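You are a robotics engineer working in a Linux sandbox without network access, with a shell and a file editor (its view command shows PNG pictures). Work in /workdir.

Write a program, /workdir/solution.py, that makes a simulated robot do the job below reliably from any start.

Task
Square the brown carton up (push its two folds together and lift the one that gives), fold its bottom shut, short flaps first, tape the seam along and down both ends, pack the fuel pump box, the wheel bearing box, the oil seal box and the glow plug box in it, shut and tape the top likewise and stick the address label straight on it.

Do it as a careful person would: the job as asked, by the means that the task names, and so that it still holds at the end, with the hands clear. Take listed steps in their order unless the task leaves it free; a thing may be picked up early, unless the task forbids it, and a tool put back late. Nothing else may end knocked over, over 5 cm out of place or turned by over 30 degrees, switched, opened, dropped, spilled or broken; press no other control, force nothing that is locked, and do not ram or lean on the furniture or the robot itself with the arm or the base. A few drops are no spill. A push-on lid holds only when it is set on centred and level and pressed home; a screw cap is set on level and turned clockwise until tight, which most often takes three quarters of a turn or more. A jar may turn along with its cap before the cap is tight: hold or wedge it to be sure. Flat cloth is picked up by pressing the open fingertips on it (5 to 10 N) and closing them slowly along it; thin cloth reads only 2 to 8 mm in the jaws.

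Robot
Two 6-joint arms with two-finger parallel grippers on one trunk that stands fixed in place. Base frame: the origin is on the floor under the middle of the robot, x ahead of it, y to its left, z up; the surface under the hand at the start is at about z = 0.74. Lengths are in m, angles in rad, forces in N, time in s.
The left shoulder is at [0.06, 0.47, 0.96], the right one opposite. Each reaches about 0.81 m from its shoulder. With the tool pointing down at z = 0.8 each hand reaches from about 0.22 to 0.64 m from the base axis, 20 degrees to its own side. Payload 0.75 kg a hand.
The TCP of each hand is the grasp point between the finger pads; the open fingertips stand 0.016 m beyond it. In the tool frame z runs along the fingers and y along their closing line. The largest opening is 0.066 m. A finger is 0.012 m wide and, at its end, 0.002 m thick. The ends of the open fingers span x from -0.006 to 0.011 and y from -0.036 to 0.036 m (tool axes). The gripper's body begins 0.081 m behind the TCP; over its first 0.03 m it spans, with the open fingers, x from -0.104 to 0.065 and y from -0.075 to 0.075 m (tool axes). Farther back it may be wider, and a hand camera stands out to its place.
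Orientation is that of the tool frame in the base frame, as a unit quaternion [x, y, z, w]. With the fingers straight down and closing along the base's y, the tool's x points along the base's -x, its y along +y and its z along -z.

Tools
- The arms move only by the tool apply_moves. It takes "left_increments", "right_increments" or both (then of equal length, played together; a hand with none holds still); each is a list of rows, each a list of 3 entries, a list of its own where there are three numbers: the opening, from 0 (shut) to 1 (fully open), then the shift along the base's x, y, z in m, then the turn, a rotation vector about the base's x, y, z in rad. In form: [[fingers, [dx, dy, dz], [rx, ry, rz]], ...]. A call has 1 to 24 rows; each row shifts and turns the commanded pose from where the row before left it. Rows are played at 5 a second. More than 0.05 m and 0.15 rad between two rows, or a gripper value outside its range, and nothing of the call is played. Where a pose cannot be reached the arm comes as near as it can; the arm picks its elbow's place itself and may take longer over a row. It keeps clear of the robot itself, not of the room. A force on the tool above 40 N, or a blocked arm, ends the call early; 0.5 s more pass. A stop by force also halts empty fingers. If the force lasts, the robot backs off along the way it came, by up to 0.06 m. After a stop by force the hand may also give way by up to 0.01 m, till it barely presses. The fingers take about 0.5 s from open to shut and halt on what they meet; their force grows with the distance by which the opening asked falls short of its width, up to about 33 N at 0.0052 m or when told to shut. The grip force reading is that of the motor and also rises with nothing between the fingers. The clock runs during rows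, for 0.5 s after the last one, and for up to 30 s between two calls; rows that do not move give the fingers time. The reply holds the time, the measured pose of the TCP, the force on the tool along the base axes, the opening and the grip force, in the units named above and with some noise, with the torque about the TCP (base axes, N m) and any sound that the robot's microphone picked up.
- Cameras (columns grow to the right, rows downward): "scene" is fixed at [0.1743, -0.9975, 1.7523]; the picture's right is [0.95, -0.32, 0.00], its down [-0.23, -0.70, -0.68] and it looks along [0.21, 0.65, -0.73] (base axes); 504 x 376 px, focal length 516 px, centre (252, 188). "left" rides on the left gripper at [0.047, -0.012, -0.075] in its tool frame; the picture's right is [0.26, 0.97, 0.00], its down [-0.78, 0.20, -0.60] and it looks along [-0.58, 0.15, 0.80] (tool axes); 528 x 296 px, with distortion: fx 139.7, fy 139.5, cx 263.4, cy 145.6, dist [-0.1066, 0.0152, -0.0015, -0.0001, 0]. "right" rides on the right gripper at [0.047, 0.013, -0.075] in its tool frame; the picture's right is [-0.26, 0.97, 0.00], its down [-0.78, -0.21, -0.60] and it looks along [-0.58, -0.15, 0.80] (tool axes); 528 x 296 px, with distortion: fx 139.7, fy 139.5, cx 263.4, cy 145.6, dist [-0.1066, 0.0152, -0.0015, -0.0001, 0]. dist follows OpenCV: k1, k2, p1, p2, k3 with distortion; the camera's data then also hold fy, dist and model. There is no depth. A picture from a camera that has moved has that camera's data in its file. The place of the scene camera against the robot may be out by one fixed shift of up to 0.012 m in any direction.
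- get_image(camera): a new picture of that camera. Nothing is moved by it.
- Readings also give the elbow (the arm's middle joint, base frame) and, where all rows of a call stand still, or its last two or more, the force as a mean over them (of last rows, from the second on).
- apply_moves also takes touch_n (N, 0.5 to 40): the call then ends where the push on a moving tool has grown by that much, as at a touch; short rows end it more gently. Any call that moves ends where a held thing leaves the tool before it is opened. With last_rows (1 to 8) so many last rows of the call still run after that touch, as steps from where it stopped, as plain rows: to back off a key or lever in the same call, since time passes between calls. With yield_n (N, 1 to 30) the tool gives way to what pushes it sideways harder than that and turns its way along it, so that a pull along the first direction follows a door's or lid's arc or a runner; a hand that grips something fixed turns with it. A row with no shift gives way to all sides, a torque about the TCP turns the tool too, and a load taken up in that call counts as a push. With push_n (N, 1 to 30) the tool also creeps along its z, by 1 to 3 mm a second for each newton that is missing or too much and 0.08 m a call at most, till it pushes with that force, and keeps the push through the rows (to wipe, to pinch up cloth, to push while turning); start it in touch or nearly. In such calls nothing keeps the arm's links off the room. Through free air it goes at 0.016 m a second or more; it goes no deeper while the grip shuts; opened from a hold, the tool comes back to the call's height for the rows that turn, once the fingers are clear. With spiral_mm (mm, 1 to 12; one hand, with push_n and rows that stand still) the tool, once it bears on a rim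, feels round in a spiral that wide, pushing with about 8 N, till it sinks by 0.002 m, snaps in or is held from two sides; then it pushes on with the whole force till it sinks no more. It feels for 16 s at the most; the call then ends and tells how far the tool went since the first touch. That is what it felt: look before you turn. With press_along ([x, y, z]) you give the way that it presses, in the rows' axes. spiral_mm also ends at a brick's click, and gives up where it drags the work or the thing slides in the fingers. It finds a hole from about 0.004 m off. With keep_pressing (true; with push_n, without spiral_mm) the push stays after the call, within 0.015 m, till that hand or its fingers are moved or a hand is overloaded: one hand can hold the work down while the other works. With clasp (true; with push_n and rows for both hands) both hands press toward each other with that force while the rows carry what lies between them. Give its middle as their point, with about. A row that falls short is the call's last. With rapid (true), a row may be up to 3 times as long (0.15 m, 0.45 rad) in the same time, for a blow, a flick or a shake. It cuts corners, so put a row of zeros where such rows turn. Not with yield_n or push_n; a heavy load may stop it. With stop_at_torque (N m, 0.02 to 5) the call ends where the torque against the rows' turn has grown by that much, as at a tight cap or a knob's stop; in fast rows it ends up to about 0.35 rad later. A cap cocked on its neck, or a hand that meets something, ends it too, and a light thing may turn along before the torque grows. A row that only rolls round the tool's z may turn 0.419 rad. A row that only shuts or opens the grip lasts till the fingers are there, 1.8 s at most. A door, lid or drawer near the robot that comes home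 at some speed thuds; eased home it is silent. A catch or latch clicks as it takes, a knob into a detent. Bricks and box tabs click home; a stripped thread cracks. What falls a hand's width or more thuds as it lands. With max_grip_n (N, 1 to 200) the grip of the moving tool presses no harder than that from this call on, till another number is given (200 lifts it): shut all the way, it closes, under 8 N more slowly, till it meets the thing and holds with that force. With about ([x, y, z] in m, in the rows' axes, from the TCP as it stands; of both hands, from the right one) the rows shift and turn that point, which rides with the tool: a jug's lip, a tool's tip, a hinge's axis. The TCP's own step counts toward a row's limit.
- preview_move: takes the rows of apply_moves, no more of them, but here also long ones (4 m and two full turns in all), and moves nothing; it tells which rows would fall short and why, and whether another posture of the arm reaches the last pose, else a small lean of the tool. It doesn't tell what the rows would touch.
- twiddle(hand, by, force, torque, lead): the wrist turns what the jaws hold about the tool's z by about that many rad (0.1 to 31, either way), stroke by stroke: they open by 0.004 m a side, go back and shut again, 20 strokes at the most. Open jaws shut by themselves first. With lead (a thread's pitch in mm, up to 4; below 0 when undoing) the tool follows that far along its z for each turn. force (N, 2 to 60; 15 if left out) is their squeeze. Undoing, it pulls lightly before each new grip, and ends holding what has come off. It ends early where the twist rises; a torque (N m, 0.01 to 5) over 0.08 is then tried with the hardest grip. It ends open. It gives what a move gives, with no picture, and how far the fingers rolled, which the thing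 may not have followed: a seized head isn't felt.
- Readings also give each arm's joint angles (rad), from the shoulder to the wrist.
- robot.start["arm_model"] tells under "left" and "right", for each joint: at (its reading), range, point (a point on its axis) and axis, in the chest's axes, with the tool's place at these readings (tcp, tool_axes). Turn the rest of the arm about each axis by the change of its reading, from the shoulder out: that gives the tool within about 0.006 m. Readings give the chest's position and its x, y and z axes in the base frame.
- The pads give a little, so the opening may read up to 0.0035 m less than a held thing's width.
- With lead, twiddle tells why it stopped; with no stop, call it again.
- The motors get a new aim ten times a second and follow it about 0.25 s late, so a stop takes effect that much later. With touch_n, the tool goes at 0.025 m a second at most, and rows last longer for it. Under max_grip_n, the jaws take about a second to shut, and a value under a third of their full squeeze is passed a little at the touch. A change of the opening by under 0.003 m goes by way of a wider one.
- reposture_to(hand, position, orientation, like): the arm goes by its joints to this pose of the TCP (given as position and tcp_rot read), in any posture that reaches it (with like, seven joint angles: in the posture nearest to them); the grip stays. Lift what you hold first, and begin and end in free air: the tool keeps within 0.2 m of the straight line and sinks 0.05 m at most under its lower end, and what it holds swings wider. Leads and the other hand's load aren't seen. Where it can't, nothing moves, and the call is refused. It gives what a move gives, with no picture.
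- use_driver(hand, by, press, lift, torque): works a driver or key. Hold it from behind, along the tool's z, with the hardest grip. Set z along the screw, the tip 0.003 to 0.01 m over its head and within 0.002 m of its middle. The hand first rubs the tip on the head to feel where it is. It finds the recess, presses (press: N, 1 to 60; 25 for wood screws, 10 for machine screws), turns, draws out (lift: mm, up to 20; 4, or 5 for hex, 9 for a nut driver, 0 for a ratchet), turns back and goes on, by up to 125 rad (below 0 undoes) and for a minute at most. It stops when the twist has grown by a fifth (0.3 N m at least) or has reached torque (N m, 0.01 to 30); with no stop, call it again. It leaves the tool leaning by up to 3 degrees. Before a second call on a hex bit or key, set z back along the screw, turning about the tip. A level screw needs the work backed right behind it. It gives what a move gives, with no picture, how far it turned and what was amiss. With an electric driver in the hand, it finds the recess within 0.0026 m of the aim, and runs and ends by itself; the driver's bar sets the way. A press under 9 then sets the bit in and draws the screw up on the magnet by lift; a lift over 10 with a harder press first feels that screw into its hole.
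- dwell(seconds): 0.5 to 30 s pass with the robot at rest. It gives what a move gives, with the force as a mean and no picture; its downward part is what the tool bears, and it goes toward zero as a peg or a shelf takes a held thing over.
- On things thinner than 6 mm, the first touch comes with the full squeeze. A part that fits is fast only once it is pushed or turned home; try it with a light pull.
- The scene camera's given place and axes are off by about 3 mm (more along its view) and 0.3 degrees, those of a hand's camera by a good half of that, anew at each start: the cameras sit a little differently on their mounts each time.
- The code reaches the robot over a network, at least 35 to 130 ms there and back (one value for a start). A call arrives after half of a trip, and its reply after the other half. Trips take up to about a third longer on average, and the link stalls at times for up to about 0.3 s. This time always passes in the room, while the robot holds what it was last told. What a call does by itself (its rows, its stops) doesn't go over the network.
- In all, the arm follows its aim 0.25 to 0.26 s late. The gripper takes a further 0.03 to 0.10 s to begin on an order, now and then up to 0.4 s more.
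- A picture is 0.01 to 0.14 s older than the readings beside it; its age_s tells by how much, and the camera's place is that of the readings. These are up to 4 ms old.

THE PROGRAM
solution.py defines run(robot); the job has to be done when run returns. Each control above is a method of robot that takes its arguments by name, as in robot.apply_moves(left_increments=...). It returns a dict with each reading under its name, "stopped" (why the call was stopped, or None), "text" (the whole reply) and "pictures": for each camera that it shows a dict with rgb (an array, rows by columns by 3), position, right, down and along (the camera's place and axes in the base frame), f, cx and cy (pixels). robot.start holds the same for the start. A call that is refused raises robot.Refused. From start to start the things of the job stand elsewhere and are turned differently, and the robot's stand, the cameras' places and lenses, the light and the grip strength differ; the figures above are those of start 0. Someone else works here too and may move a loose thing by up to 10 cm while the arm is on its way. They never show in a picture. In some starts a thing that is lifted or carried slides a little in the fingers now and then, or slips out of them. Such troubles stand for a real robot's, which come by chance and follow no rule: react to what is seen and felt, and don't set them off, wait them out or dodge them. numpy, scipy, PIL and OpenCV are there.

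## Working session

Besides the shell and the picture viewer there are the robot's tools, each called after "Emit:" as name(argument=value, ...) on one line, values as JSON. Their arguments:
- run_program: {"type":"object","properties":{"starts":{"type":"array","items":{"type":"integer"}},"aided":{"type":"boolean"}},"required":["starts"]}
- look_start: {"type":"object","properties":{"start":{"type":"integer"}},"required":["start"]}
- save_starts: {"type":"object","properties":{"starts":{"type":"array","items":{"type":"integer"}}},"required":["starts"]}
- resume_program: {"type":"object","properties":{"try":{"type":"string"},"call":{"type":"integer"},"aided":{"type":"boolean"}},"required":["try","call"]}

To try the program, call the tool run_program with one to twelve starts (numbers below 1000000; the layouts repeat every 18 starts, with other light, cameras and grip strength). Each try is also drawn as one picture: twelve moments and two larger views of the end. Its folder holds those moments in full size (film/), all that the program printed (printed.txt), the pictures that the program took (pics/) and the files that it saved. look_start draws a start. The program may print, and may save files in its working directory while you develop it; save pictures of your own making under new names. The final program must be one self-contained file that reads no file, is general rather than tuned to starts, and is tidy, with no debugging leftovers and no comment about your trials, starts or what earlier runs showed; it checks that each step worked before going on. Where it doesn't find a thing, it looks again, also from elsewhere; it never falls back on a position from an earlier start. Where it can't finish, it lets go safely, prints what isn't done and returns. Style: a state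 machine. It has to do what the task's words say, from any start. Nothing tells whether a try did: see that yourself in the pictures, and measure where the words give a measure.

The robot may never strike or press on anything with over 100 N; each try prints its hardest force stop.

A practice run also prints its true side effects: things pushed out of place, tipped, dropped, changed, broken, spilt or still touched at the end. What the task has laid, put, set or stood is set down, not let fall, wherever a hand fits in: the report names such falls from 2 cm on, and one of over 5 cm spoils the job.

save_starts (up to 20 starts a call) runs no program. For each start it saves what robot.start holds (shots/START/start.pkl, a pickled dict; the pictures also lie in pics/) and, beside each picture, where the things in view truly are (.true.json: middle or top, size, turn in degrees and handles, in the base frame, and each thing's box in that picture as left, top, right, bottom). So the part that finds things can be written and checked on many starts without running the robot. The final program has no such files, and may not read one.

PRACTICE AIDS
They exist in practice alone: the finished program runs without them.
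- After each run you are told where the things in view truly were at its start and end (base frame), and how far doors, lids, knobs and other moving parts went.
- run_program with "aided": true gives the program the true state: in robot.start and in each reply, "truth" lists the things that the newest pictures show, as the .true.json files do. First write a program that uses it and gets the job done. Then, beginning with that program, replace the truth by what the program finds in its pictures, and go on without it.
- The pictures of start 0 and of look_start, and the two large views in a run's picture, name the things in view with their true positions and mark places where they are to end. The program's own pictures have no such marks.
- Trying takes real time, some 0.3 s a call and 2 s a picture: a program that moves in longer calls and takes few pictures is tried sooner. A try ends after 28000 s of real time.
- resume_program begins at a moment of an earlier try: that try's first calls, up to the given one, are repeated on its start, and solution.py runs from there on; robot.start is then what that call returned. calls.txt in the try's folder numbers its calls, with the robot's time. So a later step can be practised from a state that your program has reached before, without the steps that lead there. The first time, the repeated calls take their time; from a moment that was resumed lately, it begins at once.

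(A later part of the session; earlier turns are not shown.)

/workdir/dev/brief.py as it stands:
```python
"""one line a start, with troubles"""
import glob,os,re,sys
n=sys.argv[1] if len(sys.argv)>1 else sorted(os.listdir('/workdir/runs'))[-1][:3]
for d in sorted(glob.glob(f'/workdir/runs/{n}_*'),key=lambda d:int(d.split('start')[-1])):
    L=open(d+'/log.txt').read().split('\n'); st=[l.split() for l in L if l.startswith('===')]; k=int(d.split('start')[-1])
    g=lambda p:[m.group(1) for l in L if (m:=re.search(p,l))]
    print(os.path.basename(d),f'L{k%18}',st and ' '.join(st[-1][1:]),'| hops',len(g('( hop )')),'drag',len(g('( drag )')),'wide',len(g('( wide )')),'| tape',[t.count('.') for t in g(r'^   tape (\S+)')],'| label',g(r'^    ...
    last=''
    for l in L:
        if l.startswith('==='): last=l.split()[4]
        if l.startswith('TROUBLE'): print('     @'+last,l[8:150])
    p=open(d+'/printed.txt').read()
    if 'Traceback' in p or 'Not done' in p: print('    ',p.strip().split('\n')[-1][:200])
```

Emit:
run_program(starts=[2,6,15,16,21,27,36,38,44,50,51,53], aided=true)

```text
start 2: the program ran to its end; ended at 1312 s after 999 calls; force stops 0; side effects: none; picture: runs/098_start2/film.png
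truly, at the start (base frame, m): fuel pump box middle [0.52, 0.108, 0.76], turned 25.0 degrees; brown carton inside top [0.426, -0.188, 0.818], turned -94.0 degrees; wheel bearing box middle [0.366, 0.074, 0.752], turned -168.0 degrees; oil seal box middle [0.514, -0.001, 0.756], turned -82.0 degrees; glow plug box middle [0.387, 0.147, 0.754], turned -177.0 degrees; address label middle [0.636, 0.106, 0.815], turned -72.0 degrees; brown carton left bottom flap middle [0.388, -0.15, 0.748], turned to 0.0 degrees (shut 90.0, open 0.0); brown carton front bottom flap middle [0.382, -0.185, 0.742], turned to 0.0 degrees (shut 90.0, open 0.0); brown carton left wall middle [0.473, -0.156, 0.748], turned to 2.0 degrees (shut 90.0, open 0.0); brown carton back bottom flap middle [0.372, -0.335, 0.751], turned to 0.0 degrees (shut 90.0, open 0.0); brown carton right bottom flap middle [0.373, -0.37, 0.744], turned to -0.0 degrees (shut 90.0, open 0.0); brown carton back wall middle [0.461, -0.341, 0.751], turned to 178.0 degrees (shut 90.0, open 0.0); brown carton left top flap middle [0.558, -0.162, 0.748], turned to 0.0 degrees (shut 90.0, open 0.0); brown carton front top flap middle [0.559, -0.197, 0.742], turned to 0.0 degrees (shut 90.0, open 0.0); brown carton right wall middle [0.458, -0.376, 0.744], turned to 2.0 degrees (shut 90.0, open 0.0); brown carton back top flap middle [0.549, -0.347, 0.751], turned to 0.0 degrees (shut 90.0, open 0.0)
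truly, at the end (base frame, m): address label middle [0.413, -0.18, 0.845], turned -120.0 degrees; red tape gun middle [0.55, -0.595, 0.769], turned 8.0 degrees; label feeder middle [0.66, 0.114, 0.777], turned -72.0 degrees; brown carton back wall middle [0.364, -0.268, 0.792], turned to 92.6 degrees (shut 90.0, open 0.0); brown carton back top flap middle [0.383, -0.235, 0.843], turned to 89.9 degrees (shut 90.0, open 0.0)
truly, parts that move: brown carton left bottom flap turns from 90 (shut) to 0 (open) degrees: 0 at the start, 0 to 114.4 on the way, 89.7 at the end; brown carton front bottom flap turns from 90 (shut) to 0 (open) degrees: 0 at the start, -4.7 to 90.4 on the way, 90 at the end; brown carton left wall turns from 90 (shut) to 0 (open) degrees: 2 at the start, 2 to 135 on the way, 87.4 at the end; brown carton back bottom flap turns from 90 (shut) to 0 (open) degrees: 0 at the start, -24.5 to 90.3 on the way, 90 at the end; brown carton right bottom flap turns from 90 (shut) to 0 (open) degrees: -0 at the start, -0.1 to 114.2 on the way, 89.7 at the end; brown carton back wall turns from 90 (shut) to 0 (open) degrees: 178 at the start, 45 to 178 on the way, 92.6 at the end; brown carton left top flap turns from 90 (shut) to 0 (open) degrees: 0 at the start, -1 to 110.7 on the way, 89.7 at the end; brown carton front top flap turns from 90 (shut) to 0 (open) degrees: 0 at the start, -34.2 to 90.4 on the way, 89.9 at the end

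start 6: the program ran to its end; ended at 1466 s after 1080 calls; force stops 0; side effects: none; picture: runs/098_start6/film.png
truly, at the start (base frame, m): fuel pump box middle [0.494, 0.2, 0.76], turned -114.0 degrees; brown carton inside top [0.432, -0.158, 0.818], turned -83.0 degrees; wheel bearing box middle [0.39, 0.116, 0.752], turned -63.0 degrees; oil seal box middle [0.478, 0.039, 0.756], turned 173.0 degrees; glow plug box middle [0.392, 0.223, 0.754], turned 106.0 degrees; address label middle [0.6, 0.175, 0.815], turned -97.0 degrees; brown carton left bottom flap middle [0.387, -0.129, 0.748], turned to 0.0 degrees (shut 90.0, open 0.0); brown carton front bottom flap middle [0.388, -0.164, 0.742], turned to 0.0 degrees (shut 90.0, open 0.0); brown carton left wall middle [0.471, -0.118, 0.748], turned to 2.0 degrees (shut 90.0, open 0.0); brown carton back bottom flap middle [0.406, -0.313, 0.751], turned to 0.0 degrees (shut 90.0, open 0.0); brown carton left top flap middle [0.556, -0.107, 0.748], turned to 0.0 degrees (shut 90.0, open 0.0); brown carton back wall middle [0.495, -0.301, 0.751], turned to 178.0 degrees (shut 90.0, open 0.0); brown carton right bottom flap middle [0.415, -0.347, 0.744], turned to -0.0 degrees (shut 90.0, open 0.0); brown carton front top flap middle [0.564, -0.142, 0.742], turned to 0.0 degrees (shut 90.0, open 0.0); label feeder middle [0.625, 0.172, 0.777], turned -97.0 degrees; brown carton right wall middle [0.499, -0.337, 0.744], turned to 2.0 degrees (shut 90.0, open 0.0)
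truly, at the end (base frame, m): brown carton middle [0.445, -0.132, 0.792], turned -31.0 degrees; address label middle [0.423, -0.182, 0.845], turned -121.0 degrees; label feeder middle [0.625, 0.172, 0.777], turned -97.0 degrees; red tape gun middle [0.568, -0.541, 0.769], turned 9.0 degrees; folded blue t-shirt middle [0.509, -0.897, 0.769], turned -89.0 degrees; brown carton back wall middle [0.372, -0.267, 0.792], turned to 92.5 degrees (shut 90.0, open 0.0); brown carton back top flap middle [0.392, -0.234, 0.843], turned to 90.0 degrees (shut 90.0, open 0.0); folded blue t-shirt middle [0.526, -0.892, 0.749], turned -91.0 degrees
truly, parts that move: brown carton left bottom flap turns from 90 (shut) to 0 (open) degrees: 0 at the start, 0 to 129 on the way, 89.7 at the end; brown carton front bottom flap turns from 90 (shut) to 0 (open) degrees: 0 at the start, -5.4 to 90.4 on the way, 90 at the end; brown carton left wall turns from 90 (shut) to 0 (open) degrees: 2 at the start, 2 to 135 on the way, 87.5 at the end; brown carton back bottom flap turns from 90 (shut) to 0 (open) degrees: 0 at the start, -18.8 to 90.3 on the way, 90 at the end; brown carton left top flap turns from 90 (shut) to 0 (open) degrees: 0 at the start, -0.6 to 110.6 on the way, 89.7 at the end; brown carton back wall turns from 90 (shut) to 0 (open) degrees: 178 at the start, 45 to 178 on the way, 92.5 at the end; brown carton right bottom flap turns from 90 (shut) to 0 (open) degrees: -0 at the start, -0 to 113.4 on the way, 89.7 at the end; brown carton front top flap turns from 90 (shut) to 0 (open) degrees: 0 at the start, -32.8 to 90.4 on the way, 90 at the end
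take_gun: a move was cut short (stopped in row 10 (right hand): the held thing left the tool; the commanded pose is now the measured one)

start 15: the program ran to its end; ended at 1185 s after 921 calls; force stops 0; side effects: none; picture: runs/098_start15/film.png
truly, at the start (base frame, m): brown carton middle [0.394, -0.104, 0.742], turned -85.0 degrees; fuel pump box middle [0.398, 0.248, 0.76], turned 63.0 degrees; brown carton inside top [0.349, -0.108, 0.818], turned -85.0 degrees; wheel bearing box middle [0.355, 0.085, 0.752], turned 81.0 degrees; oil seal box middle [0.44, 0.074, 0.756], turned -26.0 degrees; glow plug box middle [0.308, 0.261, 0.754], turned 99.0 degrees; address label middle [0.584, 0.118, 0.815], turned -98.0 degrees; brown carton left wall middle [0.391, -0.069, 0.748], turned to 2.0 degrees (shut 90.0, open 0.0); brown carton back wall middle [0.406, -0.254, 0.751], turned to 178.0 degrees (shut 90.0, open 0.0); brown carton front bottom flap middle [0.305, -0.112, 0.742], turned to 0.0 degrees (shut 90.0, open 0.0); brown carton left bottom flap middle [0.306, -0.076, 0.748], turned to 0.0 degrees (shut 90.0, open 0.0); brown carton front top flap middle [0.482, -0.097, 0.742], turned to 0.0 degrees (shut 90.0, open 0.0); brown carton left top flap middle [0.475, -0.063, 0.748], turned to 0.0 degrees (shut 90.0, open 0.0); brown carton back bottom flap middle [0.317, -0.261, 0.751], turned to 0.0 degrees (shut 90.0, open 0.0); brown carton back top flap middle [0.494, -0.247, 0.751], turned to 0.0 degrees (shut 90.0, open 0.0); label feeder middle [0.61, 0.114, 0.777], turned -98.0 degrees
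truly, at the end (base frame, m): brown carton middle [0.419, -0.128, 0.792], turned -28.0 degrees; address label middle [0.398, -0.174, 0.845], turned -118.0 degrees; brown carton back top flap middle [0.37, -0.233, 0.843], turned to 90.1 degrees (shut 90.0, open 0.0); brown carton front top flap middle [0.401, -0.162, 0.843], turned to 90.1 degrees (shut 90.0, open 0.0); brown carton left top flap middle [0.321, -0.161, 0.839], turned to 89.8 degrees (shut 90.0, open 0.0); brown carton back wall middle [0.352, -0.267, 0.792], turned to 92.6 degrees (shut 90.0, open 0.0); brown carton left wall middle [0.287, -0.145, 0.792], turned to 87.4 degrees (shut 90.0, open 0.0); label feeder middle [0.61, 0.114, 0.777], turned -98.0 degrees; red tape gun middle [0.514, -0.519, 0.769], turned 7.0 degrees; leaflet middle [0.742, -0.192, 0.873], turned -79.0 degrees
truly, parts that move: brown carton left wall turns from 90 (shut) to 0 (open) degrees: 2 at the start, 2 to 135 on the way, 87.4 at the end; brown carton back wall turns from 90 (shut) to 0 (open) degrees: 178 at the start, 45 to 178 on the way, 92.6 at the end; brown carton front bottom flap turns from 90 (shut) to 0 (open) degrees: 0 at the start, -5.5 to 90.4 on the way, 90 at the end; brown carton left bottom flap turns from 90 (shut) to 0 (open) degrees: 0 at the start, 0 to 119.6 on the way, 89.7 at the end; brown carton front top flap turns from 90 (shut) to 0 (open) degrees: 0 at the start, -34.4 to 90.4 on the way, 90.1 at the end; brown carton left top flap turns from 90 (shut) to 0 (open) degrees: 0 at the start, -0.9 to 110.6 on the way, 89.8 at the end; brown carton back bottom flap turns from 90 (shut) to 0 (open) degrees: 0 at the start, -28.8 to 90.3 on the way, 90 at the end; brown carton back top flap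 turns from 90 (shut) to 0 (open) degrees: 0 at the start, -46.5 to 90.3 on the way, 90.1 at the end

start 16: the program ran to its end; ended at 1947 s after 1493 calls; force stops 0; side effects: none; picture: runs/098_start16/film.png
truly, at the start (base frame, m): brown carton middle [0.475, -0.077, 0.742], turned -90.0 degrees; fuel pump box middle [0.494, 0.179, 0.76], turned -130.0 degrees; brown carton inside top [0.43, -0.077, 0.818], turned -90.0 degrees; wheel bearing box middle [0.329, 0.095, 0.752], turned 90.0 degrees; oil seal box middle [0.417, 0.077, 0.756], turned -160.0 degrees; glow plug box middle [0.358, 0.207, 0.754], turned -109.0 degrees; address label middle [0.61, 0.183, 0.815], turned -90.0 degrees; brown carton front bottom flap middle [0.386, -0.077, 0.742], turned to 0.0 degrees (shut 90.0, open 0.0); brown carton left bottom flap middle [0.39, -0.042, 0.748], turned to 0.0 degrees (shut 90.0, open 0.0); brown carton back bottom flap middle [0.386, -0.227, 0.751], turned to 0.0 degrees (shut 90.0, open 0.0); brown carton left wall middle [0.475, -0.042, 0.748], turned to 2.0 degrees (shut 90.0, open 0.0); brown carton back wall middle [0.475, -0.227, 0.751], turned to 178.0 degrees (shut 90.0, open 0.0); label feeder middle [0.636, 0.183, 0.777], turned -90.0 degrees; brown carton left top flap middle [0.56, -0.042, 0.748], turned to 0.0 degrees (shut 90.0, open 0.0); brown carton front top flap middle [0.564, -0.077, 0.742], turned to 0.0 degrees (shut 90.0, open 0.0); brown carton back top flap middle [0.564, -0.227, 0.751], turned to 0.0 degrees (shut 90.0, open 0.0)
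truly, at the end (base frame, m): brown carton middle [0.432, -0.129, 0.792], turned -29.0 degrees; brown carton inside top [0.395, -0.197, 0.748], turned -29.0 degrees; address label middle [0.61, 0.183, 0.815], turned -90.0 degrees; brown carton back top flap middle [0.382, -0.234, 0.843], turned to 90.1 degrees (shut 90.0, open 0.0); brown carton front top flap middle [0.413, -0.163, 0.843], turned to 89.9 degrees (shut 90.0, open 0.0); brown carton left top flap middle [0.334, -0.161, 0.839], turned to 89.8 degrees (shut 90.0, open 0.0); brown carton back wall middle [0.364, -0.267, 0.792], turned to 92.5 degrees (shut 90.0, open 0.0); brown carton left wall middle [0.3, -0.145, 0.792], turned to 87.5 degrees (shut 90.0, open 0.0)
truly, parts that move: brown carton front bottom flap turns from 90 (shut) to 0 (open) degrees: 0 at the start, -5.9 to 90.4 on the way, 90 at the end; brown carton left bottom flap turns from 90 (shut) to 0 (open) degrees: 0 at the start, 0 to 115.2 on the way, 89.7 at the end; brown carton back bottom flap turns from 90 (shut) to 0 (open) degrees: 0 at the start, -28.8 to 90.3 on the way, 90 at the end; brown carton left wall turns from 90 (shut) to 0 (open) degrees: 2 at the start, 2 to 135 on the way, 87.5 at the end; brown carton back wall turns from 90 (shut) to 0 (open) degrees: 178 at the start, 45 to 178 on the way, 92.5 at the end; brown carton left top flap turns from 90 (shut) to 0 (open) degrees: 0 at the start, -0.8 to 110.8 on the way, 89.8 at the end; brown carton front top flap turns from 90 (shut) to 0 (open) degrees: 0 at the start, -35.6 to 90.4 on the way, 89.9 at the end; brown carton back top flap turns from 90 (shut) to 0 (open) degrees: 0 at the start, -46.1 to 90.3 on the way, 90.1 at the end
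pack: a move was cut short (stopped in row 4 (right hand): the held thing left the tool; the commanded pose is now the measured one)
put_gun_back: a move was cut short (stopped in row 2 (right hand): the held thing left the tool; the commanded pose is now the measured one)
recover: the tape gun is not in sight
recover: the tape gun is not in sight
recover: the tape gun is not in sight
recover: the tape gun is not in sight
recover: the tape gun is not in sight
recover: the tape gun is not in sight
recover: the tape gun is not in sight
recover: the tape gun is not in sight
recover: the tape gun is not in sight
Not done: fold and tape its top, stick the label straight on it

start 21: the program ran to its end; ended at 1317 s after 960 calls; force stops 0; side effects: none; picture: runs/098_start21/film.png
truly, at the start (base frame, m): brown carton middle [0.497, -0.151, 0.742], turned -119.0 degrees; fuel pump box middle [0.51, 0.195, 0.76], turned -82.0 degrees; brown carton inside top [0.458, -0.129, 0.818], turned -119.0 degrees; wheel bearing box middle [0.407, 0.069, 0.752], turned -130.0 degrees; oil seal box middle [0.516, 0.066, 0.756], turned -12.0 degrees; glow plug box middle [0.351, 0.204, 0.754], turned 145.0 degrees; address label middle [0.633, 0.178, 0.815], turned -110.0 degrees; brown carton back bottom flap middle [0.347, -0.239, 0.751], turned to 0.0 degrees (shut 90.0, open 0.0); brown carton back wall middle [0.425, -0.282, 0.751], turned to 178.0 degrees (shut 90.0, open 0.0); brown carton front bottom flap middle [0.419, -0.108, 0.742], turned to 0.0 degrees (shut 90.0, open 0.0); brown carton left bottom flap middle [0.439, -0.079, 0.748], turned to 0.0 degrees (shut 90.0, open 0.0); brown carton left wall middle [0.514, -0.12, 0.748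], turned to 2.0 degrees (shut 90.0, open 0.0); brown carton back top flap middle [0.503, -0.325, 0.751], turned to 0.0 degrees (shut 90.0, open 0.0); brown carton front top flap middle [0.575, -0.193, 0.742], turned to 0.0 degrees (shut 90.0, open 0.0); brown carton left top flap middle [0.588, -0.16, 0.748], turned to 0.0 degrees (shut 90.0, open 0.0); red tape gun middle [0.52, -0.477, 0.769], turned 15.0 degrees
truly, at the end (base frame, m): brown carton middle [0.435, -0.127, 0.792], turned -26.0 degrees; address label middle [0.417, -0.176, 0.845], turned -117.0 degrees; brown carton back top flap middle [0.39, -0.233, 0.843], turned to 90.2 degrees (shut 90.0, open 0.0); brown carton left top flap middle [0.339, -0.163, 0.839], turned to 90.0 degrees (shut 90.0, open 0.0); brown carton front top flap middle [0.419, -0.161, 0.843], turned to 90.3 degrees (shut 90.0, open 0.0); brown carton back wall middle [0.373, -0.268, 0.792], turned to 92.5 degrees (shut 90.0, open 0.0); brown carton left wall middle [0.304, -0.148, 0.792], turned to 87.5 degrees (shut 90.0, open 0.0); red tape gun middle [0.54, -0.475, 0.769], turned 13.0 degrees
truly, parts that move: brown carton back bottom flap turns from 90 (shut) to 0 (open) degrees: 0 at the start, -26.7 to 90.3 on the way, 90 at the end; brown carton back wall turns from 90 (shut) to 0 (open) degrees: 178 at the start, 45 to 178 on the way, 92.5 at the end; brown carton front bottom flap turns from 90 (shut) to 0 (open) degrees: 0 at the start, -5.8 to 90.3 on the way, 90 at the end; brown carton left bottom flap turns from 90 (shut) to 0 (open) degrees: 0 at the start, 0 to 113.4 on the way, 89.7 at the end; brown carton left wall turns from 90 (shut) to 0 (open) degrees: 2 at the start, 2 to 135 on the way, 87.5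 at the end; brown carton back top flap turns from 90 (shut) to 0 (open) degrees: 0 at the start, -45.4 to 90.3 on the way, 90.2 at the end; brown carton front top flap turns from 90 (shut) to 0 (open) degrees: 0 at the start, -35.3 to 90.4 on the way, 90.3 at the end; brown carton left top flap turns from 90 (shut) to 0 (open) degrees: 0 at the start, -0.9 to 110.7 on the way, 90 at the end
pack: a move was cut short (stopped in row 4 (left hand): the held thing left the tool; the commanded pose is now the measured one)

start 27: the program ran to its end; ended at 1290 s after 913 calls; force stops 0; side effects: none; picture: runs/098_start27/film.png
truly, at the start (base frame, m): fuel pump box middle [0.417, 0.181, 0.76], turned 72.0 degrees; brown carton inside top [0.356, -0.153, 0.818], turned -85.0 degrees; wheel bearing box middle [0.298, 0.028, 0.752], turned -1.0 degrees; oil seal box middle [0.415, 0.045, 0.756], turned -101.0 degrees; glow plug box middle [0.3, 0.14, 0.754], turned 82.0 degrees; address label middle [0.539, 0.17, 0.815], turned -105.0 degrees; brown carton back wall middle [0.414, -0.298, 0.751], turned to 178.0 degrees (shut 90.0, open 0.0); brown carton back top flap middle [0.503, -0.29, 0.751], turned to 0.0 degrees (shut 90.0, open 0.0); brown carton left wall middle [0.397, -0.114, 0.748], turned to 2.0 degrees (shut 90.0, open 0.0); brown carton back bottom flap middle [0.326, -0.306, 0.751], turned to 0.0 degrees (shut 90.0, open 0.0); brown carton front top flap middle [0.489, -0.141, 0.742], turned to 0.0 degrees (shut 90.0, open 0.0); brown carton left top flap middle [0.481, -0.106, 0.748], turned to 0.0 degrees (shut 90.0, open 0.0); brown carton front bottom flap middle [0.312, -0.157, 0.742], turned to 0.0 degrees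 (shut 90.0, open 0.0); brown carton left bottom flap middle [0.312, -0.122, 0.748], turned to 0.0 degrees (shut 90.0, open 0.0); leaflet middle [0.676, -0.19, 0.873], turned -81.0 degrees; label feeder middle [0.564, 0.163, 0.777], turned -105.0 degrees
truly, at the end (base frame, m): brown carton middle [0.421, -0.138, 0.792], turned -30.0 degrees; address label middle [0.401, -0.189, 0.845], turned -121.0 degrees; red tape gun middle [0.448, -0.572, 0.769], turned 15.0 degrees; label feeder middle [0.564, 0.163, 0.777], turned -105.0 degrees; folded blue t-shirt middle [0.409, -0.897, 0.769], turned -89.0 degrees; folded blue t-shirt middle [0.426, -0.892, 0.749], turned -91.0 degrees; brown carton back wall middle [0.349, -0.274, 0.792], turned to 92.5 degrees (shut 90.0, open 0.0); brown carton back top flap middle [0.368, -0.241, 0.843], turned to 90.1 degrees (shut 90.0, open 0.0)
truly, parts that move: brown carton back wall turns from 90 (shut) to 0 (open) degrees: 178 at the start, 45 to 178 on the way, 92.5 at the end; brown carton back top flap turns from 90 (shut) to 0 (open) degrees: 0 at the start, -46.5 to 90.3 on the way, 90.1 at the end; brown carton left wall turns from 90 (shut) to 0 (open) degrees: 2 at the start, 2 to 135 on the way, 87.5 at the end; brown carton back bottom flap turns from 90 (shut) to 0 (open) degrees: 0 at the start, -27.5 to 90.3 on the way, 90 at the end; brown carton front top flap turns from 90 (shut) to 0 (open) degrees: 0 at the start, -33.5 to 90.4 on the way, 90.2 at the end; brown carton left top flap turns from 90 (shut) to 0 (open) degrees: 0 at the start, -1.3 to 110.6 on the way, 89.8 at the end; brown carton front bottom flap turns from 90 (shut) to 0 (open) degrees: 0 at the start, -5 to 90.4 on the way, 90 at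 the end; brown carton left bottom flap turns from 90 (shut) to 0 (open) degrees: 0 at the start, 0 to 116 on the way, 89.7 at the end
pack: a move was cut short (stopped in row 1 (left hand): the held thing left the tool; the commanded pose is now the measured one)

start 36: the program ran to its end; ended at 1174 s after 909 calls; force stops 0; side effects: none; picture: runs/098_start36/film.png
truly, at the start (base frame, m): brown carton middle [0.451, -0.223, 0.742], turned -90.0 degrees; fuel pump box middle [0.496, 0.192, 0.76], turned 41.0 degrees; brown carton inside top [0.406, -0.223, 0.818], turned -90.0 degrees; wheel bearing box middle [0.351, 0.012, 0.752], turned -42.0 degrees; oil seal box middle [0.542, -0.032, 0.756], turned -82.0 degrees; glow plug box middle [0.384, 0.192, 0.754], turned -143.0 degrees; address label middle [0.61, 0.083, 0.815], turned -90.0 degrees; brown carton back wall middle [0.451, -0.373, 0.751], turned to 178.0 degrees (shut 90.0, open 0.0); brown carton back bottom flap middle [0.362, -0.373, 0.751], turned to 0.0 degrees (shut 90.0, open 0.0); brown carton back top flap middle [0.539, -0.373, 0.751], turned to 0.0 degrees (shut 90.0, open 0.0); brown carton front bottom flap middle [0.362, -0.223, 0.742], turned to 0.0 degrees (shut 90.0, open 0.0); brown carton left wall middle [0.451, -0.188, 0.748], turned to 2.0 degrees (shut 90.0, open 0.0); brown carton left bottom flap middle [0.366, -0.188, 0.748], turned to 0.0 degrees (shut 90.0, open 0.0); brown carton front top flap middle [0.54, -0.223, 0.742], turned to 0.0 degrees (shut 90.0, open 0.0); brown carton left top flap middle [0.536, -0.188, 0.748], turned to 0.0 degrees (shut 90.0, open 0.0); red tape gun middle [0.514, -0.593, 0.769], turned 10.0 degrees
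truly, at the end (base frame, m): brown carton middle [0.442, -0.131, 0.792], turned -27.0 degrees; address label middle [0.427, -0.181, 0.845], turned -116.0 degrees; brown carton back top flap middle [0.395, -0.237, 0.843], turned to 90.1 degrees (shut 90.0, open 0.0); brown carton left top flap middle [0.345, -0.166, 0.839], turned to 89.9 degrees (shut 90.0, open 0.0); brown carton front top flap middle [0.424, -0.165, 0.843], turned to 90.2 degrees (shut 90.0, open 0.0); brown carton back wall middle [0.378, -0.271, 0.792], turned to 92.5 degrees (shut 90.0, open 0.0); brown carton left wall middle [0.31, -0.151, 0.792], turned to 87.5 degrees (shut 90.0, open 0.0)
truly, parts that move: brown carton back wall turns from 90 (shut) to 0 (open) degrees: 178 at the start, 45 to 178 on the way, 92.5 at the end; brown carton back bottom flap turns from 90 (shut) to 0 (open) degrees: 0 at the start, -23.2 to 90.3 on the way, 90 at the end; brown carton back top flap turns from 90 (shut) to 0 (open) degrees: 0 at the start, -43.5 to 90.3 on the way, 90.1 at the end; brown carton front bottom flap turns from 90 (shut) to 0 (open) degrees: 0 at the start, -4.9 to 90.4 on the way, 90 at the end; brown carton left wall turns from 90 (shut) to 0 (open) degrees: 2 at the start, 2 to 135 on the way, 87.5 at the end; brown carton left bottom flap turns from 90 (shut) to 0 (open) degrees: 0 at the start, 0 to 112 on the way, 89.7 at the end; brown carton front top flap turns from 90 (shut) to 0 (open) degrees: 0 at the start, -34.1 to 90.4 on the way, 90.2 at the end; brown carton left top flap turns from 90 (shut) to 0 (open) degrees: 0 at the start, -0.8 to 110.7 on the way, 89.9 at the end

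start 38: the program ran to its end; ended at 1350 s after 955 calls; force stops 0; side effects: none; picture: runs/098_start38/film.png
truly, at the start (base frame, m): brown carton middle [0.471, -0.191, 0.742], turned -94.0 degrees; fuel pump box middle [0.52, 0.108, 0.76], turned 25.0 degrees; brown carton inside top [0.426, -0.188, 0.818], turned -94.0 degrees; wheel bearing box middle [0.366, 0.074, 0.752], turned -168.0 degrees; oil seal box middle [0.514, -0.001, 0.756], turned -82.0 degrees; glow plug box middle [0.387, 0.147, 0.754], turned -177.0 degrees; address label middle [0.636, 0.106, 0.815], turned -72.0 degrees; brown carton front bottom flap middle [0.382, -0.185, 0.742], turned to 0.0 degrees (shut 90.0, open 0.0); brown carton left bottom flap middle [0.389, -0.15, 0.748], turned to 0.0 degrees (shut 90.0, open 0.0); brown carton back bottom flap middle [0.372, -0.335, 0.751], turned to 0.0 degrees (shut 90.0, open 0.0); brown carton left wall middle [0.473, -0.156, 0.748], turned to 2.0 degrees (shut 90.0, open 0.0); brown carton back wall middle [0.461, -0.341, 0.751], turned to 178.0 degrees (shut 90.0, open 0.0); brown carton left top flap middle [0.558, -0.162, 0.748], turned to 0.0 degrees (shut 90.0, open 0.0); brown carton front top flap middle [0.56, -0.197, 0.742], turned to 0.0 degrees (shut 90.0, open 0.0); brown carton back top flap middle [0.549, -0.347, 0.751], turned to 0.0 degrees (shut 90.0, open 0.0)
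truly, at the end (base frame, m): brown carton middle [0.425, -0.129, 0.792], turned -25.0 degrees; address label middle [0.409, -0.18, 0.845], turned -116.0 degrees; brown carton back top flap middle [0.381, -0.236, 0.843], turned to 90.0 degrees (shut 90.0, open 0.0); brown carton front top flap middle [0.409, -0.163, 0.843], turned to 90.0 degrees (shut 90.0, open 0.0); brown carton left top flap middle [0.329, -0.166, 0.839], turned to 89.7 degrees (shut 90.0, open 0.0); brown carton back wall middle [0.365, -0.27, 0.792], turned to 92.5 degrees (shut 90.0, open 0.0); brown carton left wall middle [0.294, -0.152, 0.792], turned to 87.5 degrees (shut 90.0, open 0.0)
truly, parts that move: brown carton front bottom flap turns from 90 (shut) to 0 (open) degrees: 0 at the start, -5.6 to 90.4 on the way, 90 at the end; brown carton left bottom flap turns from 90 (shut) to 0 (open) degrees: 0 at the start, 0 to 118.4 on the way, 89.7 at the end; brown carton back bottom flap turns from 90 (shut) to 0 (open) degrees: 0 at the start, -25.6 to 90.3 on the way, 90 at the end; brown carton left wall turns from 90 (shut) to 0 (open) degrees: 2 at the start, 2 to 135 on the way, 87.5 at the end; brown carton back wall turns from 90 (shut) to 0 (open) degrees: 178 at the start, 45 to 178 on the way, 92.5 at the end; brown carton left top flap turns from 90 (shut) to 0 (open) degrees: 0 at the start, -1 to 109.8 on the way, 89.7 at the end; brown carton front top flap turns from 90 (shut) to 0 (open) degrees: 0 at the start, -34.3 to 90.4 on the way, 90 at the end; brown carton back top flap turns from 90 (shut) to 0 (open) degrees: 0 at the start, -46.5 to 90.3 on the way, 90 at the end

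start 44: the program ran to its end; ended at 1264 s after 922 calls; force stops 0; side effects: none; picture: runs/098_start44/film.png
truly, at the start (base frame, m): brown carton middle [0.423, -0.104, 0.742], turned -97.0 degrees; fuel pump box middle [0.44, 0.286, 0.76], turned 167.0 degrees; brown carton inside top [0.379, -0.099, 0.818], turned -97.0 degrees; wheel bearing box middle [0.324, 0.098, 0.752], turned 89.0 degrees; oil seal box middle [0.437, 0.179, 0.756], turned -123.0 degrees; glow plug box middle [0.328, 0.198, 0.754], turned -11.0 degrees; address label middle [0.561, 0.187, 0.815], turned -66.0 degrees; brown carton left bottom flap middle [0.344, -0.059, 0.748], turned to 0.0 degrees (shut 90.0, open 0.0); brown carton front bottom flap middle [0.335, -0.093, 0.742], turned to 0.0 degrees (shut 90.0, open 0.0); brown carton back bottom flap middle [0.317, -0.242, 0.751], turned to 0.0 degrees (shut 90.0, open 0.0); brown carton left wall middle [0.428, -0.07, 0.748], turned to 2.0 degrees (shut 90.0, open 0.0); brown carton back wall middle [0.405, -0.253, 0.751], turned to 178.0 degrees (shut 90.0, open 0.0); brown carton left top flap middle [0.512, -0.08, 0.748], turned to 0.0 degrees (shut 90.0, open 0.0); brown carton front top flap middle [0.512, -0.115, 0.742], turned to 0.0 degrees (shut 90.0, open 0.0); brown carton back top flap middle [0.493, -0.264, 0.751], turned to 0.0 degrees (shut 90.0, open 0.0); label feeder middle [0.585, 0.197, 0.777], turned -66.0 degrees
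truly, at the end (base frame, m): brown carton middle [0.413, -0.132, 0.792], turned -29.0 degrees; address label middle [0.394, -0.185, 0.845], turned -120.0 degrees; brown carton back top flap middle [0.362, -0.236, 0.843], turned to 90.1 degrees (shut 90.0, open 0.0); brown carton front top flap middle [0.395, -0.165, 0.843], turned to 90.1 degrees (shut 90.0, open 0.0); brown carton left top flap middle [0.315, -0.163, 0.839], turned to 89.8 degrees (shut 90.0, open 0.0); brown carton back wall middle [0.344, -0.269, 0.792], turned to 92.6 degrees (shut 90.0, open 0.0); brown carton left wall middle [0.281, -0.146, 0.792], turned to 87.4 degrees (shut 90.0, open 0.0); label feeder middle [0.585, 0.197, 0.777], turned -66.0 degrees; red tape gun middle [0.568, -0.462, 0.769], turned 12.0 degrees
truly, parts that move: brown carton left bottom flap turns from 90 (shut) to 0 (open) degrees: 0 at the start, 0 to 112.5 on the way, 89.7 at the end; brown carton front bottom flap turns from 90 (shut) to 0 (open) degrees: 0 at the start, -6.2 to 90.4 on the way, 90 at the end; brown carton back bottom flap turns from 90 (shut) to 0 (open) degrees: 0 at the start, -23.8 to 90.3 on the way, 90 at the end; brown carton left wall turns from 90 (shut) to 0 (open) degrees: 2 at the start, 2 to 135 on the way, 87.4 at the end; brown carton back wall turns from 90 (shut) to 0 (open) degrees: 178 at the start, 45 to 178 on the way, 92.6 at the end; brown carton left top flap turns from 90 (shut) to 0 (open) degrees: 0 at the start, -1.3 to 110.8 on the way, 89.8 at the end; brown carton front top flap turns from 90 (shut) to 0 (open) degrees: 0 at the start, -35 to 90.4 on the way, 90.1 at the end; brown carton back top flap turns from 90 (shut) to 0 (open) degrees: 0 at the start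, -46.1 to 90.3 on the way, 90.1 at the end

start 50: the program ran to its end; ended at 1206 s after 904 calls; force stops 0; side effects: none; picture: runs/098_start50/film.png
truly, at the start (base frame, m): brown carton middle [0.349, -0.112, 0.742], turned -74.0 degrees; fuel pump box middle [0.413, 0.239, 0.76], turned -115.0 degrees; brown carton inside top [0.306, -0.124, 0.818], turned -74.0 degrees; wheel bearing box middle [0.344, 0.093, 0.752], turned -66.0 degrees; oil seal box middle [0.446, 0.082, 0.756], turned 154.0 degrees; glow plug box middle [0.298, 0.206, 0.754], turned 70.0 degrees; address label middle [0.553, 0.129, 0.815], turned -65.0 degrees; brown carton left wall middle [0.339, -0.078, 0.748], turned to 2.0 degrees (shut 90.0, open 0.0); brown carton left bottom flap middle [0.258, -0.101, 0.748], turned to 0.0 degrees (shut 90.0, open 0.0); brown carton front bottom flap middle [0.263, -0.136, 0.742], turned to 0.0 degrees (shut 90.0, open 0.0); brown carton back wall middle [0.389, -0.256, 0.751], turned to 178.0 degrees (shut 90.0, open 0.0); brown carton back bottom flap middle [0.304, -0.28, 0.751], turned to 0.0 degrees (shut 90.0, open 0.0); brown carton left top flap middle [0.421, -0.055, 0.748], turned to 0.0 degrees (shut 90.0, open 0.0); brown carton front top flap middle [0.435, -0.088, 0.742], turned to 0.0 degrees (shut 90.0, open 0.0); brown carton back top flap middle [0.475, -0.232, 0.751], turned to 0.0 degrees (shut 90.0, open 0.0); label feeder middle [0.576, 0.139, 0.777], turned -65.0 degrees
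truly, at the end (base frame, m): brown carton middle [0.417, -0.125, 0.792], turned -28.0 degrees; address label middle [0.399, -0.174, 0.845], turned -119.0 degrees; brown carton back top flap middle [0.369, -0.23, 0.843], turned to 89.9 degrees (shut 90.0, open 0.0); brown carton front top flap middle [0.399, -0.159, 0.843], turned to 90.0 degrees (shut 90.0, open 0.0); brown carton left top flap middle [0.32, -0.159, 0.839], turned to 89.7 degrees (shut 90.0, open 0.0); brown carton back wall middle [0.351, -0.264, 0.792], turned to 92.5 degrees (shut 90.0, open 0.0); brown carton left wall middle [0.285, -0.142, 0.792], turned to 87.5 degrees (shut 90.0, open 0.0); red tape gun middle [0.462, -0.489, 0.769], turned 6.0 degrees; label feeder middle [0.576, 0.139, 0.777], turned -65.0 degrees; leaflet middle [0.754, -0.221, 0.873], turned -81.0 degrees
truly, parts that move: brown carton left wall turns from 90 (shut) to 0 (open) degrees: 2 at the start, 2 to 135 on the way, 87.5 at the end; brown carton left bottom flap turns from 90 (shut) to 0 (open) degrees: 0 at the start, 0 to 117.3 on the way, 89.7 at the end; brown carton front bottom flap turns from 90 (shut) to 0 (open) degrees: 0 at the start, -4.6 to 90.4 on the way, 90 at the end; brown carton back wall turns from 90 (shut) to 0 (open) degrees: 178 at the start, 45 to 178 on the way, 92.5 at the end; brown carton back bottom flap turns from 90 (shut) to 0 (open) degrees: 0 at the start, -20.1 to 90.3 on the way, 90 at the end; brown carton left top flap turns from 90 (shut) to 0 (open) degrees: 0 at the start, -0.9 to 110.7 on the way, 89.7 at the end; brown carton front top flap turns from 90 (shut) to 0 (open) degrees: 0 at the start, -34.3 to 90.4 on the way, 90 at the end; brown carton back top flap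 turns from 90 (shut) to 0 (open) degrees: 0 at the start, -45.7 to 90.3 on the way, 89.9 at the end

start 51: the program ran to its end; ended at 1173 s after 898 calls; force stops 0; side effects: none; picture: runs/098_start51/film.png
truly, at the start (base frame, m): fuel pump box middle [0.398, 0.248, 0.76], turned 63.0 degrees; brown carton inside top [0.349, -0.108, 0.818], turned -85.0 degrees; wheel bearing box middle [0.355, 0.085, 0.752], turned 81.0 degrees; oil seal box middle [0.44, 0.074, 0.756], turned -26.0 degrees; glow plug box middle [0.308, 0.261, 0.754], turned 99.0 degrees; address label middle [0.584, 0.118, 0.815], turned -98.0 degrees; brown carton left bottom flap middle [0.306, -0.076, 0.748], turned to 0.0 degrees (shut 90.0, open 0.0); brown carton front bottom flap middle [0.305, -0.112, 0.742], turned to 0.0 degrees (shut 90.0, open 0.0); brown carton left wall middle [0.391, -0.069, 0.748], turned to 2.0 degrees (shut 90.0, open 0.0); brown carton left top flap middle [0.475, -0.063, 0.748], turned to 0.0 degrees (shut 90.0, open 0.0); brown carton back bottom flap middle [0.317, -0.261, 0.751], turned to 0.0 degrees (shut 90.0, open 0.0); brown carton back wall middle [0.406, -0.254, 0.751], turned to 178.0 degrees (shut 90.0, open 0.0); brown carton right bottom flap middle [0.324, -0.296, 0.744], turned to -0.0 degrees (shut 90.0, open 0.0); brown carton right wall middle [0.409, -0.289, 0.744], turned to 2.0 degrees (shut 90.0, open 0.0); brown carton back top flap middle [0.494, -0.247, 0.751], turned to 0.0 degrees (shut 90.0, open 0.0); brown carton right top flap middle [0.493, -0.282, 0.744], turned to -0.0 degrees (shut 90.0, open 0.0)
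truly, at the end (base frame, m): brown carton middle [0.415, -0.127, 0.792], turned -29.0 degrees; address label middle [0.397, -0.173, 0.845], turned -119.0 degrees; brown carton back top flap middle [0.365, -0.231, 0.843], turned to 90.1 degrees (shut 90.0, open 0.0); brown carton right top flap middle [0.445, -0.232, 0.839], turned to 89.9 degrees (shut 90.0, open 0.0); brown carton front top flap middle [0.397, -0.16, 0.843], turned to 90.2 degrees (shut 90.0, open 0.0); brown carton left top flap middle [0.317, -0.159, 0.839], turned to 89.9 degrees (shut 90.0, open 0.0); brown carton back wall middle [0.347, -0.265, 0.792], turned to 92.5 degrees (shut 90.0, open 0.0); brown carton right wall middle [0.479, -0.249, 0.792], turned to 87.5 degrees (shut 90.0, open 0.0); brown carton left wall middle [0.283, -0.142, 0.792], turned to 87.5 degrees (shut 90.0, open 0.0); label feeder middle [0.61, 0.114, 0.777], turned -98.0 degrees; red tape gun middle [0.511, -0.516, 0.769], turned 8.0 degrees; leaflet middle [0.742, -0.192, 0.873], turned -79.0 degrees
truly, parts that move: brown carton left bottom flap turns from 90 (shut) to 0 (open) degrees: 0 at the start, 0 to 116.3 on the way, 89.7 at the end; brown carton front bottom flap turns from 90 (shut) to 0 (open) degrees: 0 at the start, -5.7 to 90.4 on the way, 90 at the end; brown carton left wall turns from 90 (shut) to 0 (open) degrees: 2 at the start, 2 to 135 on the way, 87.5 at the end; brown carton left top flap turns from 90 (shut) to 0 (open) degrees: 0 at the start, -1.1 to 110.6 on the way, 89.9 at the end; brown carton back bottom flap turns from 90 (shut) to 0 (open) degrees: 0 at the start, -26.2 to 90.3 on the way, 90 at the end; brown carton back wall turns from 90 (shut) to 0 (open) degrees: 178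 at the start, 45 to 178 on the way, 92.5 at the end; brown carton right bottom flap turns from 90 (shut) to 0 (open) degrees: -0 at the start, -0 to 111.2 on the way, 89.7 at the end; brown carton right wall turns from 90 (shut) to 0 (open) degrees: 2 at the start, 2 to 135 on the way, 87.5 at the end

start 53: the program ran to its end; ended at 1259 s after 956 calls; force stops 0; side effects: none; picture: runs/098_start53/film.png
truly, at the start (base frame, m): brown carton middle [0.414, -0.131, 0.742], turned -59.0 degrees; fuel pump box middle [0.538, 0.199, 0.76], turned 98.0 degrees; brown carton inside top [0.376, -0.154, 0.818], turned -59.0 degrees; wheel bearing box middle [0.326, 0.071, 0.752], turned -90.0 degrees; oil seal box middle [0.414, 0.127, 0.756], turned 150.0 degrees; glow plug box middle [0.313, 0.199, 0.754], turned 93.0 degrees; address label middle [0.587, 0.053, 0.815], turned -79.0 degrees; brown carton left bottom flap middle [0.323, -0.145, 0.748], turned to 0.0 degrees (shut 90.0, open 0.0); brown carton left wall middle [0.396, -0.101, 0.748], turned to 2.0 degrees (shut 90.0, open 0.0); brown carton front bottom flap middle [0.338, -0.177, 0.742], turned to 0.0 degrees (shut 90.0, open 0.0); label feeder middle [0.612, 0.058, 0.777], turned -79.0 degrees; brown carton left top flap middle [0.468, -0.057, 0.748], turned to 0.0 degrees (shut 90.0, open 0.0); brown carton front top flap middle [0.49, -0.085, 0.742], turned to 0.0 degrees (shut 90.0, open 0.0); brown carton back bottom flap middle [0.416, -0.305, 0.751], turned to 0.0 degrees (shut 90.0, open 0.0); brown carton back wall middle [0.492, -0.259, 0.751], turned to 178.0 degrees (shut 90.0, open 0.0); brown carton back top flap middle [0.568, -0.213, 0.751], turned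 to 0.0 degrees (shut 90.0, open 0.0)
truly, at the end (base frame, m): brown carton middle [0.414, -0.136, 0.792], turned -29.0 degrees; address label middle [0.392, -0.183, 0.845], turned -120.0 degrees; folded blue t-shirt middle [0.459, -0.897, 0.769], turned -89.0 degrees; label feeder middle [0.612, 0.058, 0.777], turned -79.0 degrees; red tape gun middle [0.576, -0.514, 0.769], turned 3.0 degrees; folded blue t-shirt middle [0.476, -0.892, 0.749], turned -91.0 degrees; brown carton back wall middle [0.344, -0.273, 0.792], turned to 92.5 degrees (shut 90.0, open 0.0); brown carton back top flap middle [0.363, -0.24, 0.843], turned to 90.2 degrees (shut 90.0, open 0.0)
truly, parts that move: brown carton left bottom flap turns from 90 (shut) to 0 (open) degrees: 0 at the start, -0.2 to 118.7 on the way, 89.7 at the end; brown carton left wall turns from 90 (shut) to 0 (open) degrees: 2 at the start, 2 to 135 on the way, 87.5 at the end; brown carton front bottom flap turns from 90 (shut) to 0 (open) degrees: 0 at the start, -5.9 to 90.4 on the way, 90 at the end; brown carton left top flap turns from 90 (shut) to 0 (open) degrees: 0 at the start, -1 to 110.7 on the way, 89.9 at the end; brown carton front top flap turns from 90 (shut) to 0 (open) degrees: 0 at the start, -34.8 to 90.4 on the way, 90.2 at the end; brown carton back bottom flap turns from 90 (shut) to 0 (open) degrees: 0 at the start, -26.2 to 90.3 on the way, 90 at the end; brown carton back wall turns from 90 (shut) to 0 (open) degrees: 178 at the start, 45 to 178 on the way, 92.5 at the end; brown carton back top flap turns from 90 (shut) to 0 (open) degrees: 0 at the start, -46.1 to 90.3 on the way, 90.2 at the end
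```

```bash
cd /workdir; python3 dev/brief.py | cut -c1-190; grep -h straddle runs/098_*/log.txt | awk '{print $(NF-1),$NF}' | sort -k2 -n | awk '{printf "%s:%s ",$1,$2}' | rev | cut -c1-300 | rev
```

```text
098_start2 L2 done at call 999 t=1312 cpu=87 | hops 12 drag 0 wide 0 | tape [0, 0] | label ['-0.37'] | down [2, -3, 1, 2]
098_start6 L6 done at call 1080 t=1466 cpu=90 | hops 10 drag 0 wide 0 | tape [0, 0] | label ['-0.16'] | down [2, 1, 4, 1]
     @195 take_gun a move was cut short (stopped in row 10 (right hand): the held thing left the tool; the commanded pose is now the measured one)
098_start15 L15 done at call 921 t=1185 cpu=67 | hops 8 drag 0 wide 0 | tape [0, 0] | label ['0.687'] | down [3, 1, 2, 4]
098_start16 L16 done at call 1493 t=1947 cpu=137 | hops 9 drag 0 wide 0 | tape [0] | label [] | down [4, 0, 1, 4]
     @499 pack a move was cut short (stopped in row 4 (right hand): the held thing left the tool; the commanded pose is now the measured one)
     @914 put_gun_back a move was cut short (stopped in row 2 (right hand): the held thing left the tool; the commanded pose is now the measured one)
     @920 recover the tape gun is not in sight
     @983 recover the tape gun is not in sight
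     @1045 recover the tape gun is not in sight
     @1107 recover the tape gun is not in sight
     @1169 recover the tape gun is not in sight
     @1231 recover the tape gun is not in sight
     @1293 recover the tape gun is not in sight
     @1355 recover the tape gun is not in sight
     @1417 recover the tape gun is not in sight
     Not done: fold and tape its top, stick the label straight on it
098_start21 L3 done at call 960 t=1317 cpu=82 | hops 9 drag 0 wide 0 | tape [0, 0] | label ['-0.29'] | down [3, -1, 0, 2]
     @384 pack a move was cut short (stopped in row 4 (left hand): the held thing left the tool; the commanded pose is now the measured one)
098_start27 L9 done at call 913 t=1290 cpu=82 | hops 8 drag 0 wide 0 | tape [1, 0] | label ['-1.03'] | down [1, -2, 0, 1]
     @577 pack a move was cut short (stopped in row 1 (left hand): the held thing left the tool; the commanded pose is now the measured one)
098_start36 L0 done at call 909 t=1174 cpu=73 | hops 8 drag 0 wide 0 | tape [0, 0] | label ['0.134'] | down [4, -3, 2, 1]
098_start38 L2 done at call 955 t=1350 cpu=72 | hops 9 drag 0 wide 2 | tape [1, 0] | label ['-0.79'] | down [5, -3, 0, 0]
098_start44 L8 done at call 922 t=1264 cpu=67 | hops 9 drag 0 wide 1 | tape [1, 0] | label ['-0.47'] | down [5, 0, 3, 4]
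098_start50 L14 done at call 904 t=1206 cpu=68 | hops 8 drag 0 wide 0 | tape [0, 0] | label ['-0.00'] | down [3, 0, 0, 4]
098_start51 L15 done at call 898 t=1173 cpu=67 | hops 8 drag 0 wide 2 | tape [0, 0] | label ['-0.48'] | down [2, 1, 4, 5]
098_start53 L17 done at call 956 t=1259 cpu=72 | hops 10 drag 0 wide 0 | tape [1, 0] | label ['0.603'] | down [3, 1, 2, 5]bash: rev: command not found
bash: rev: command not found
```

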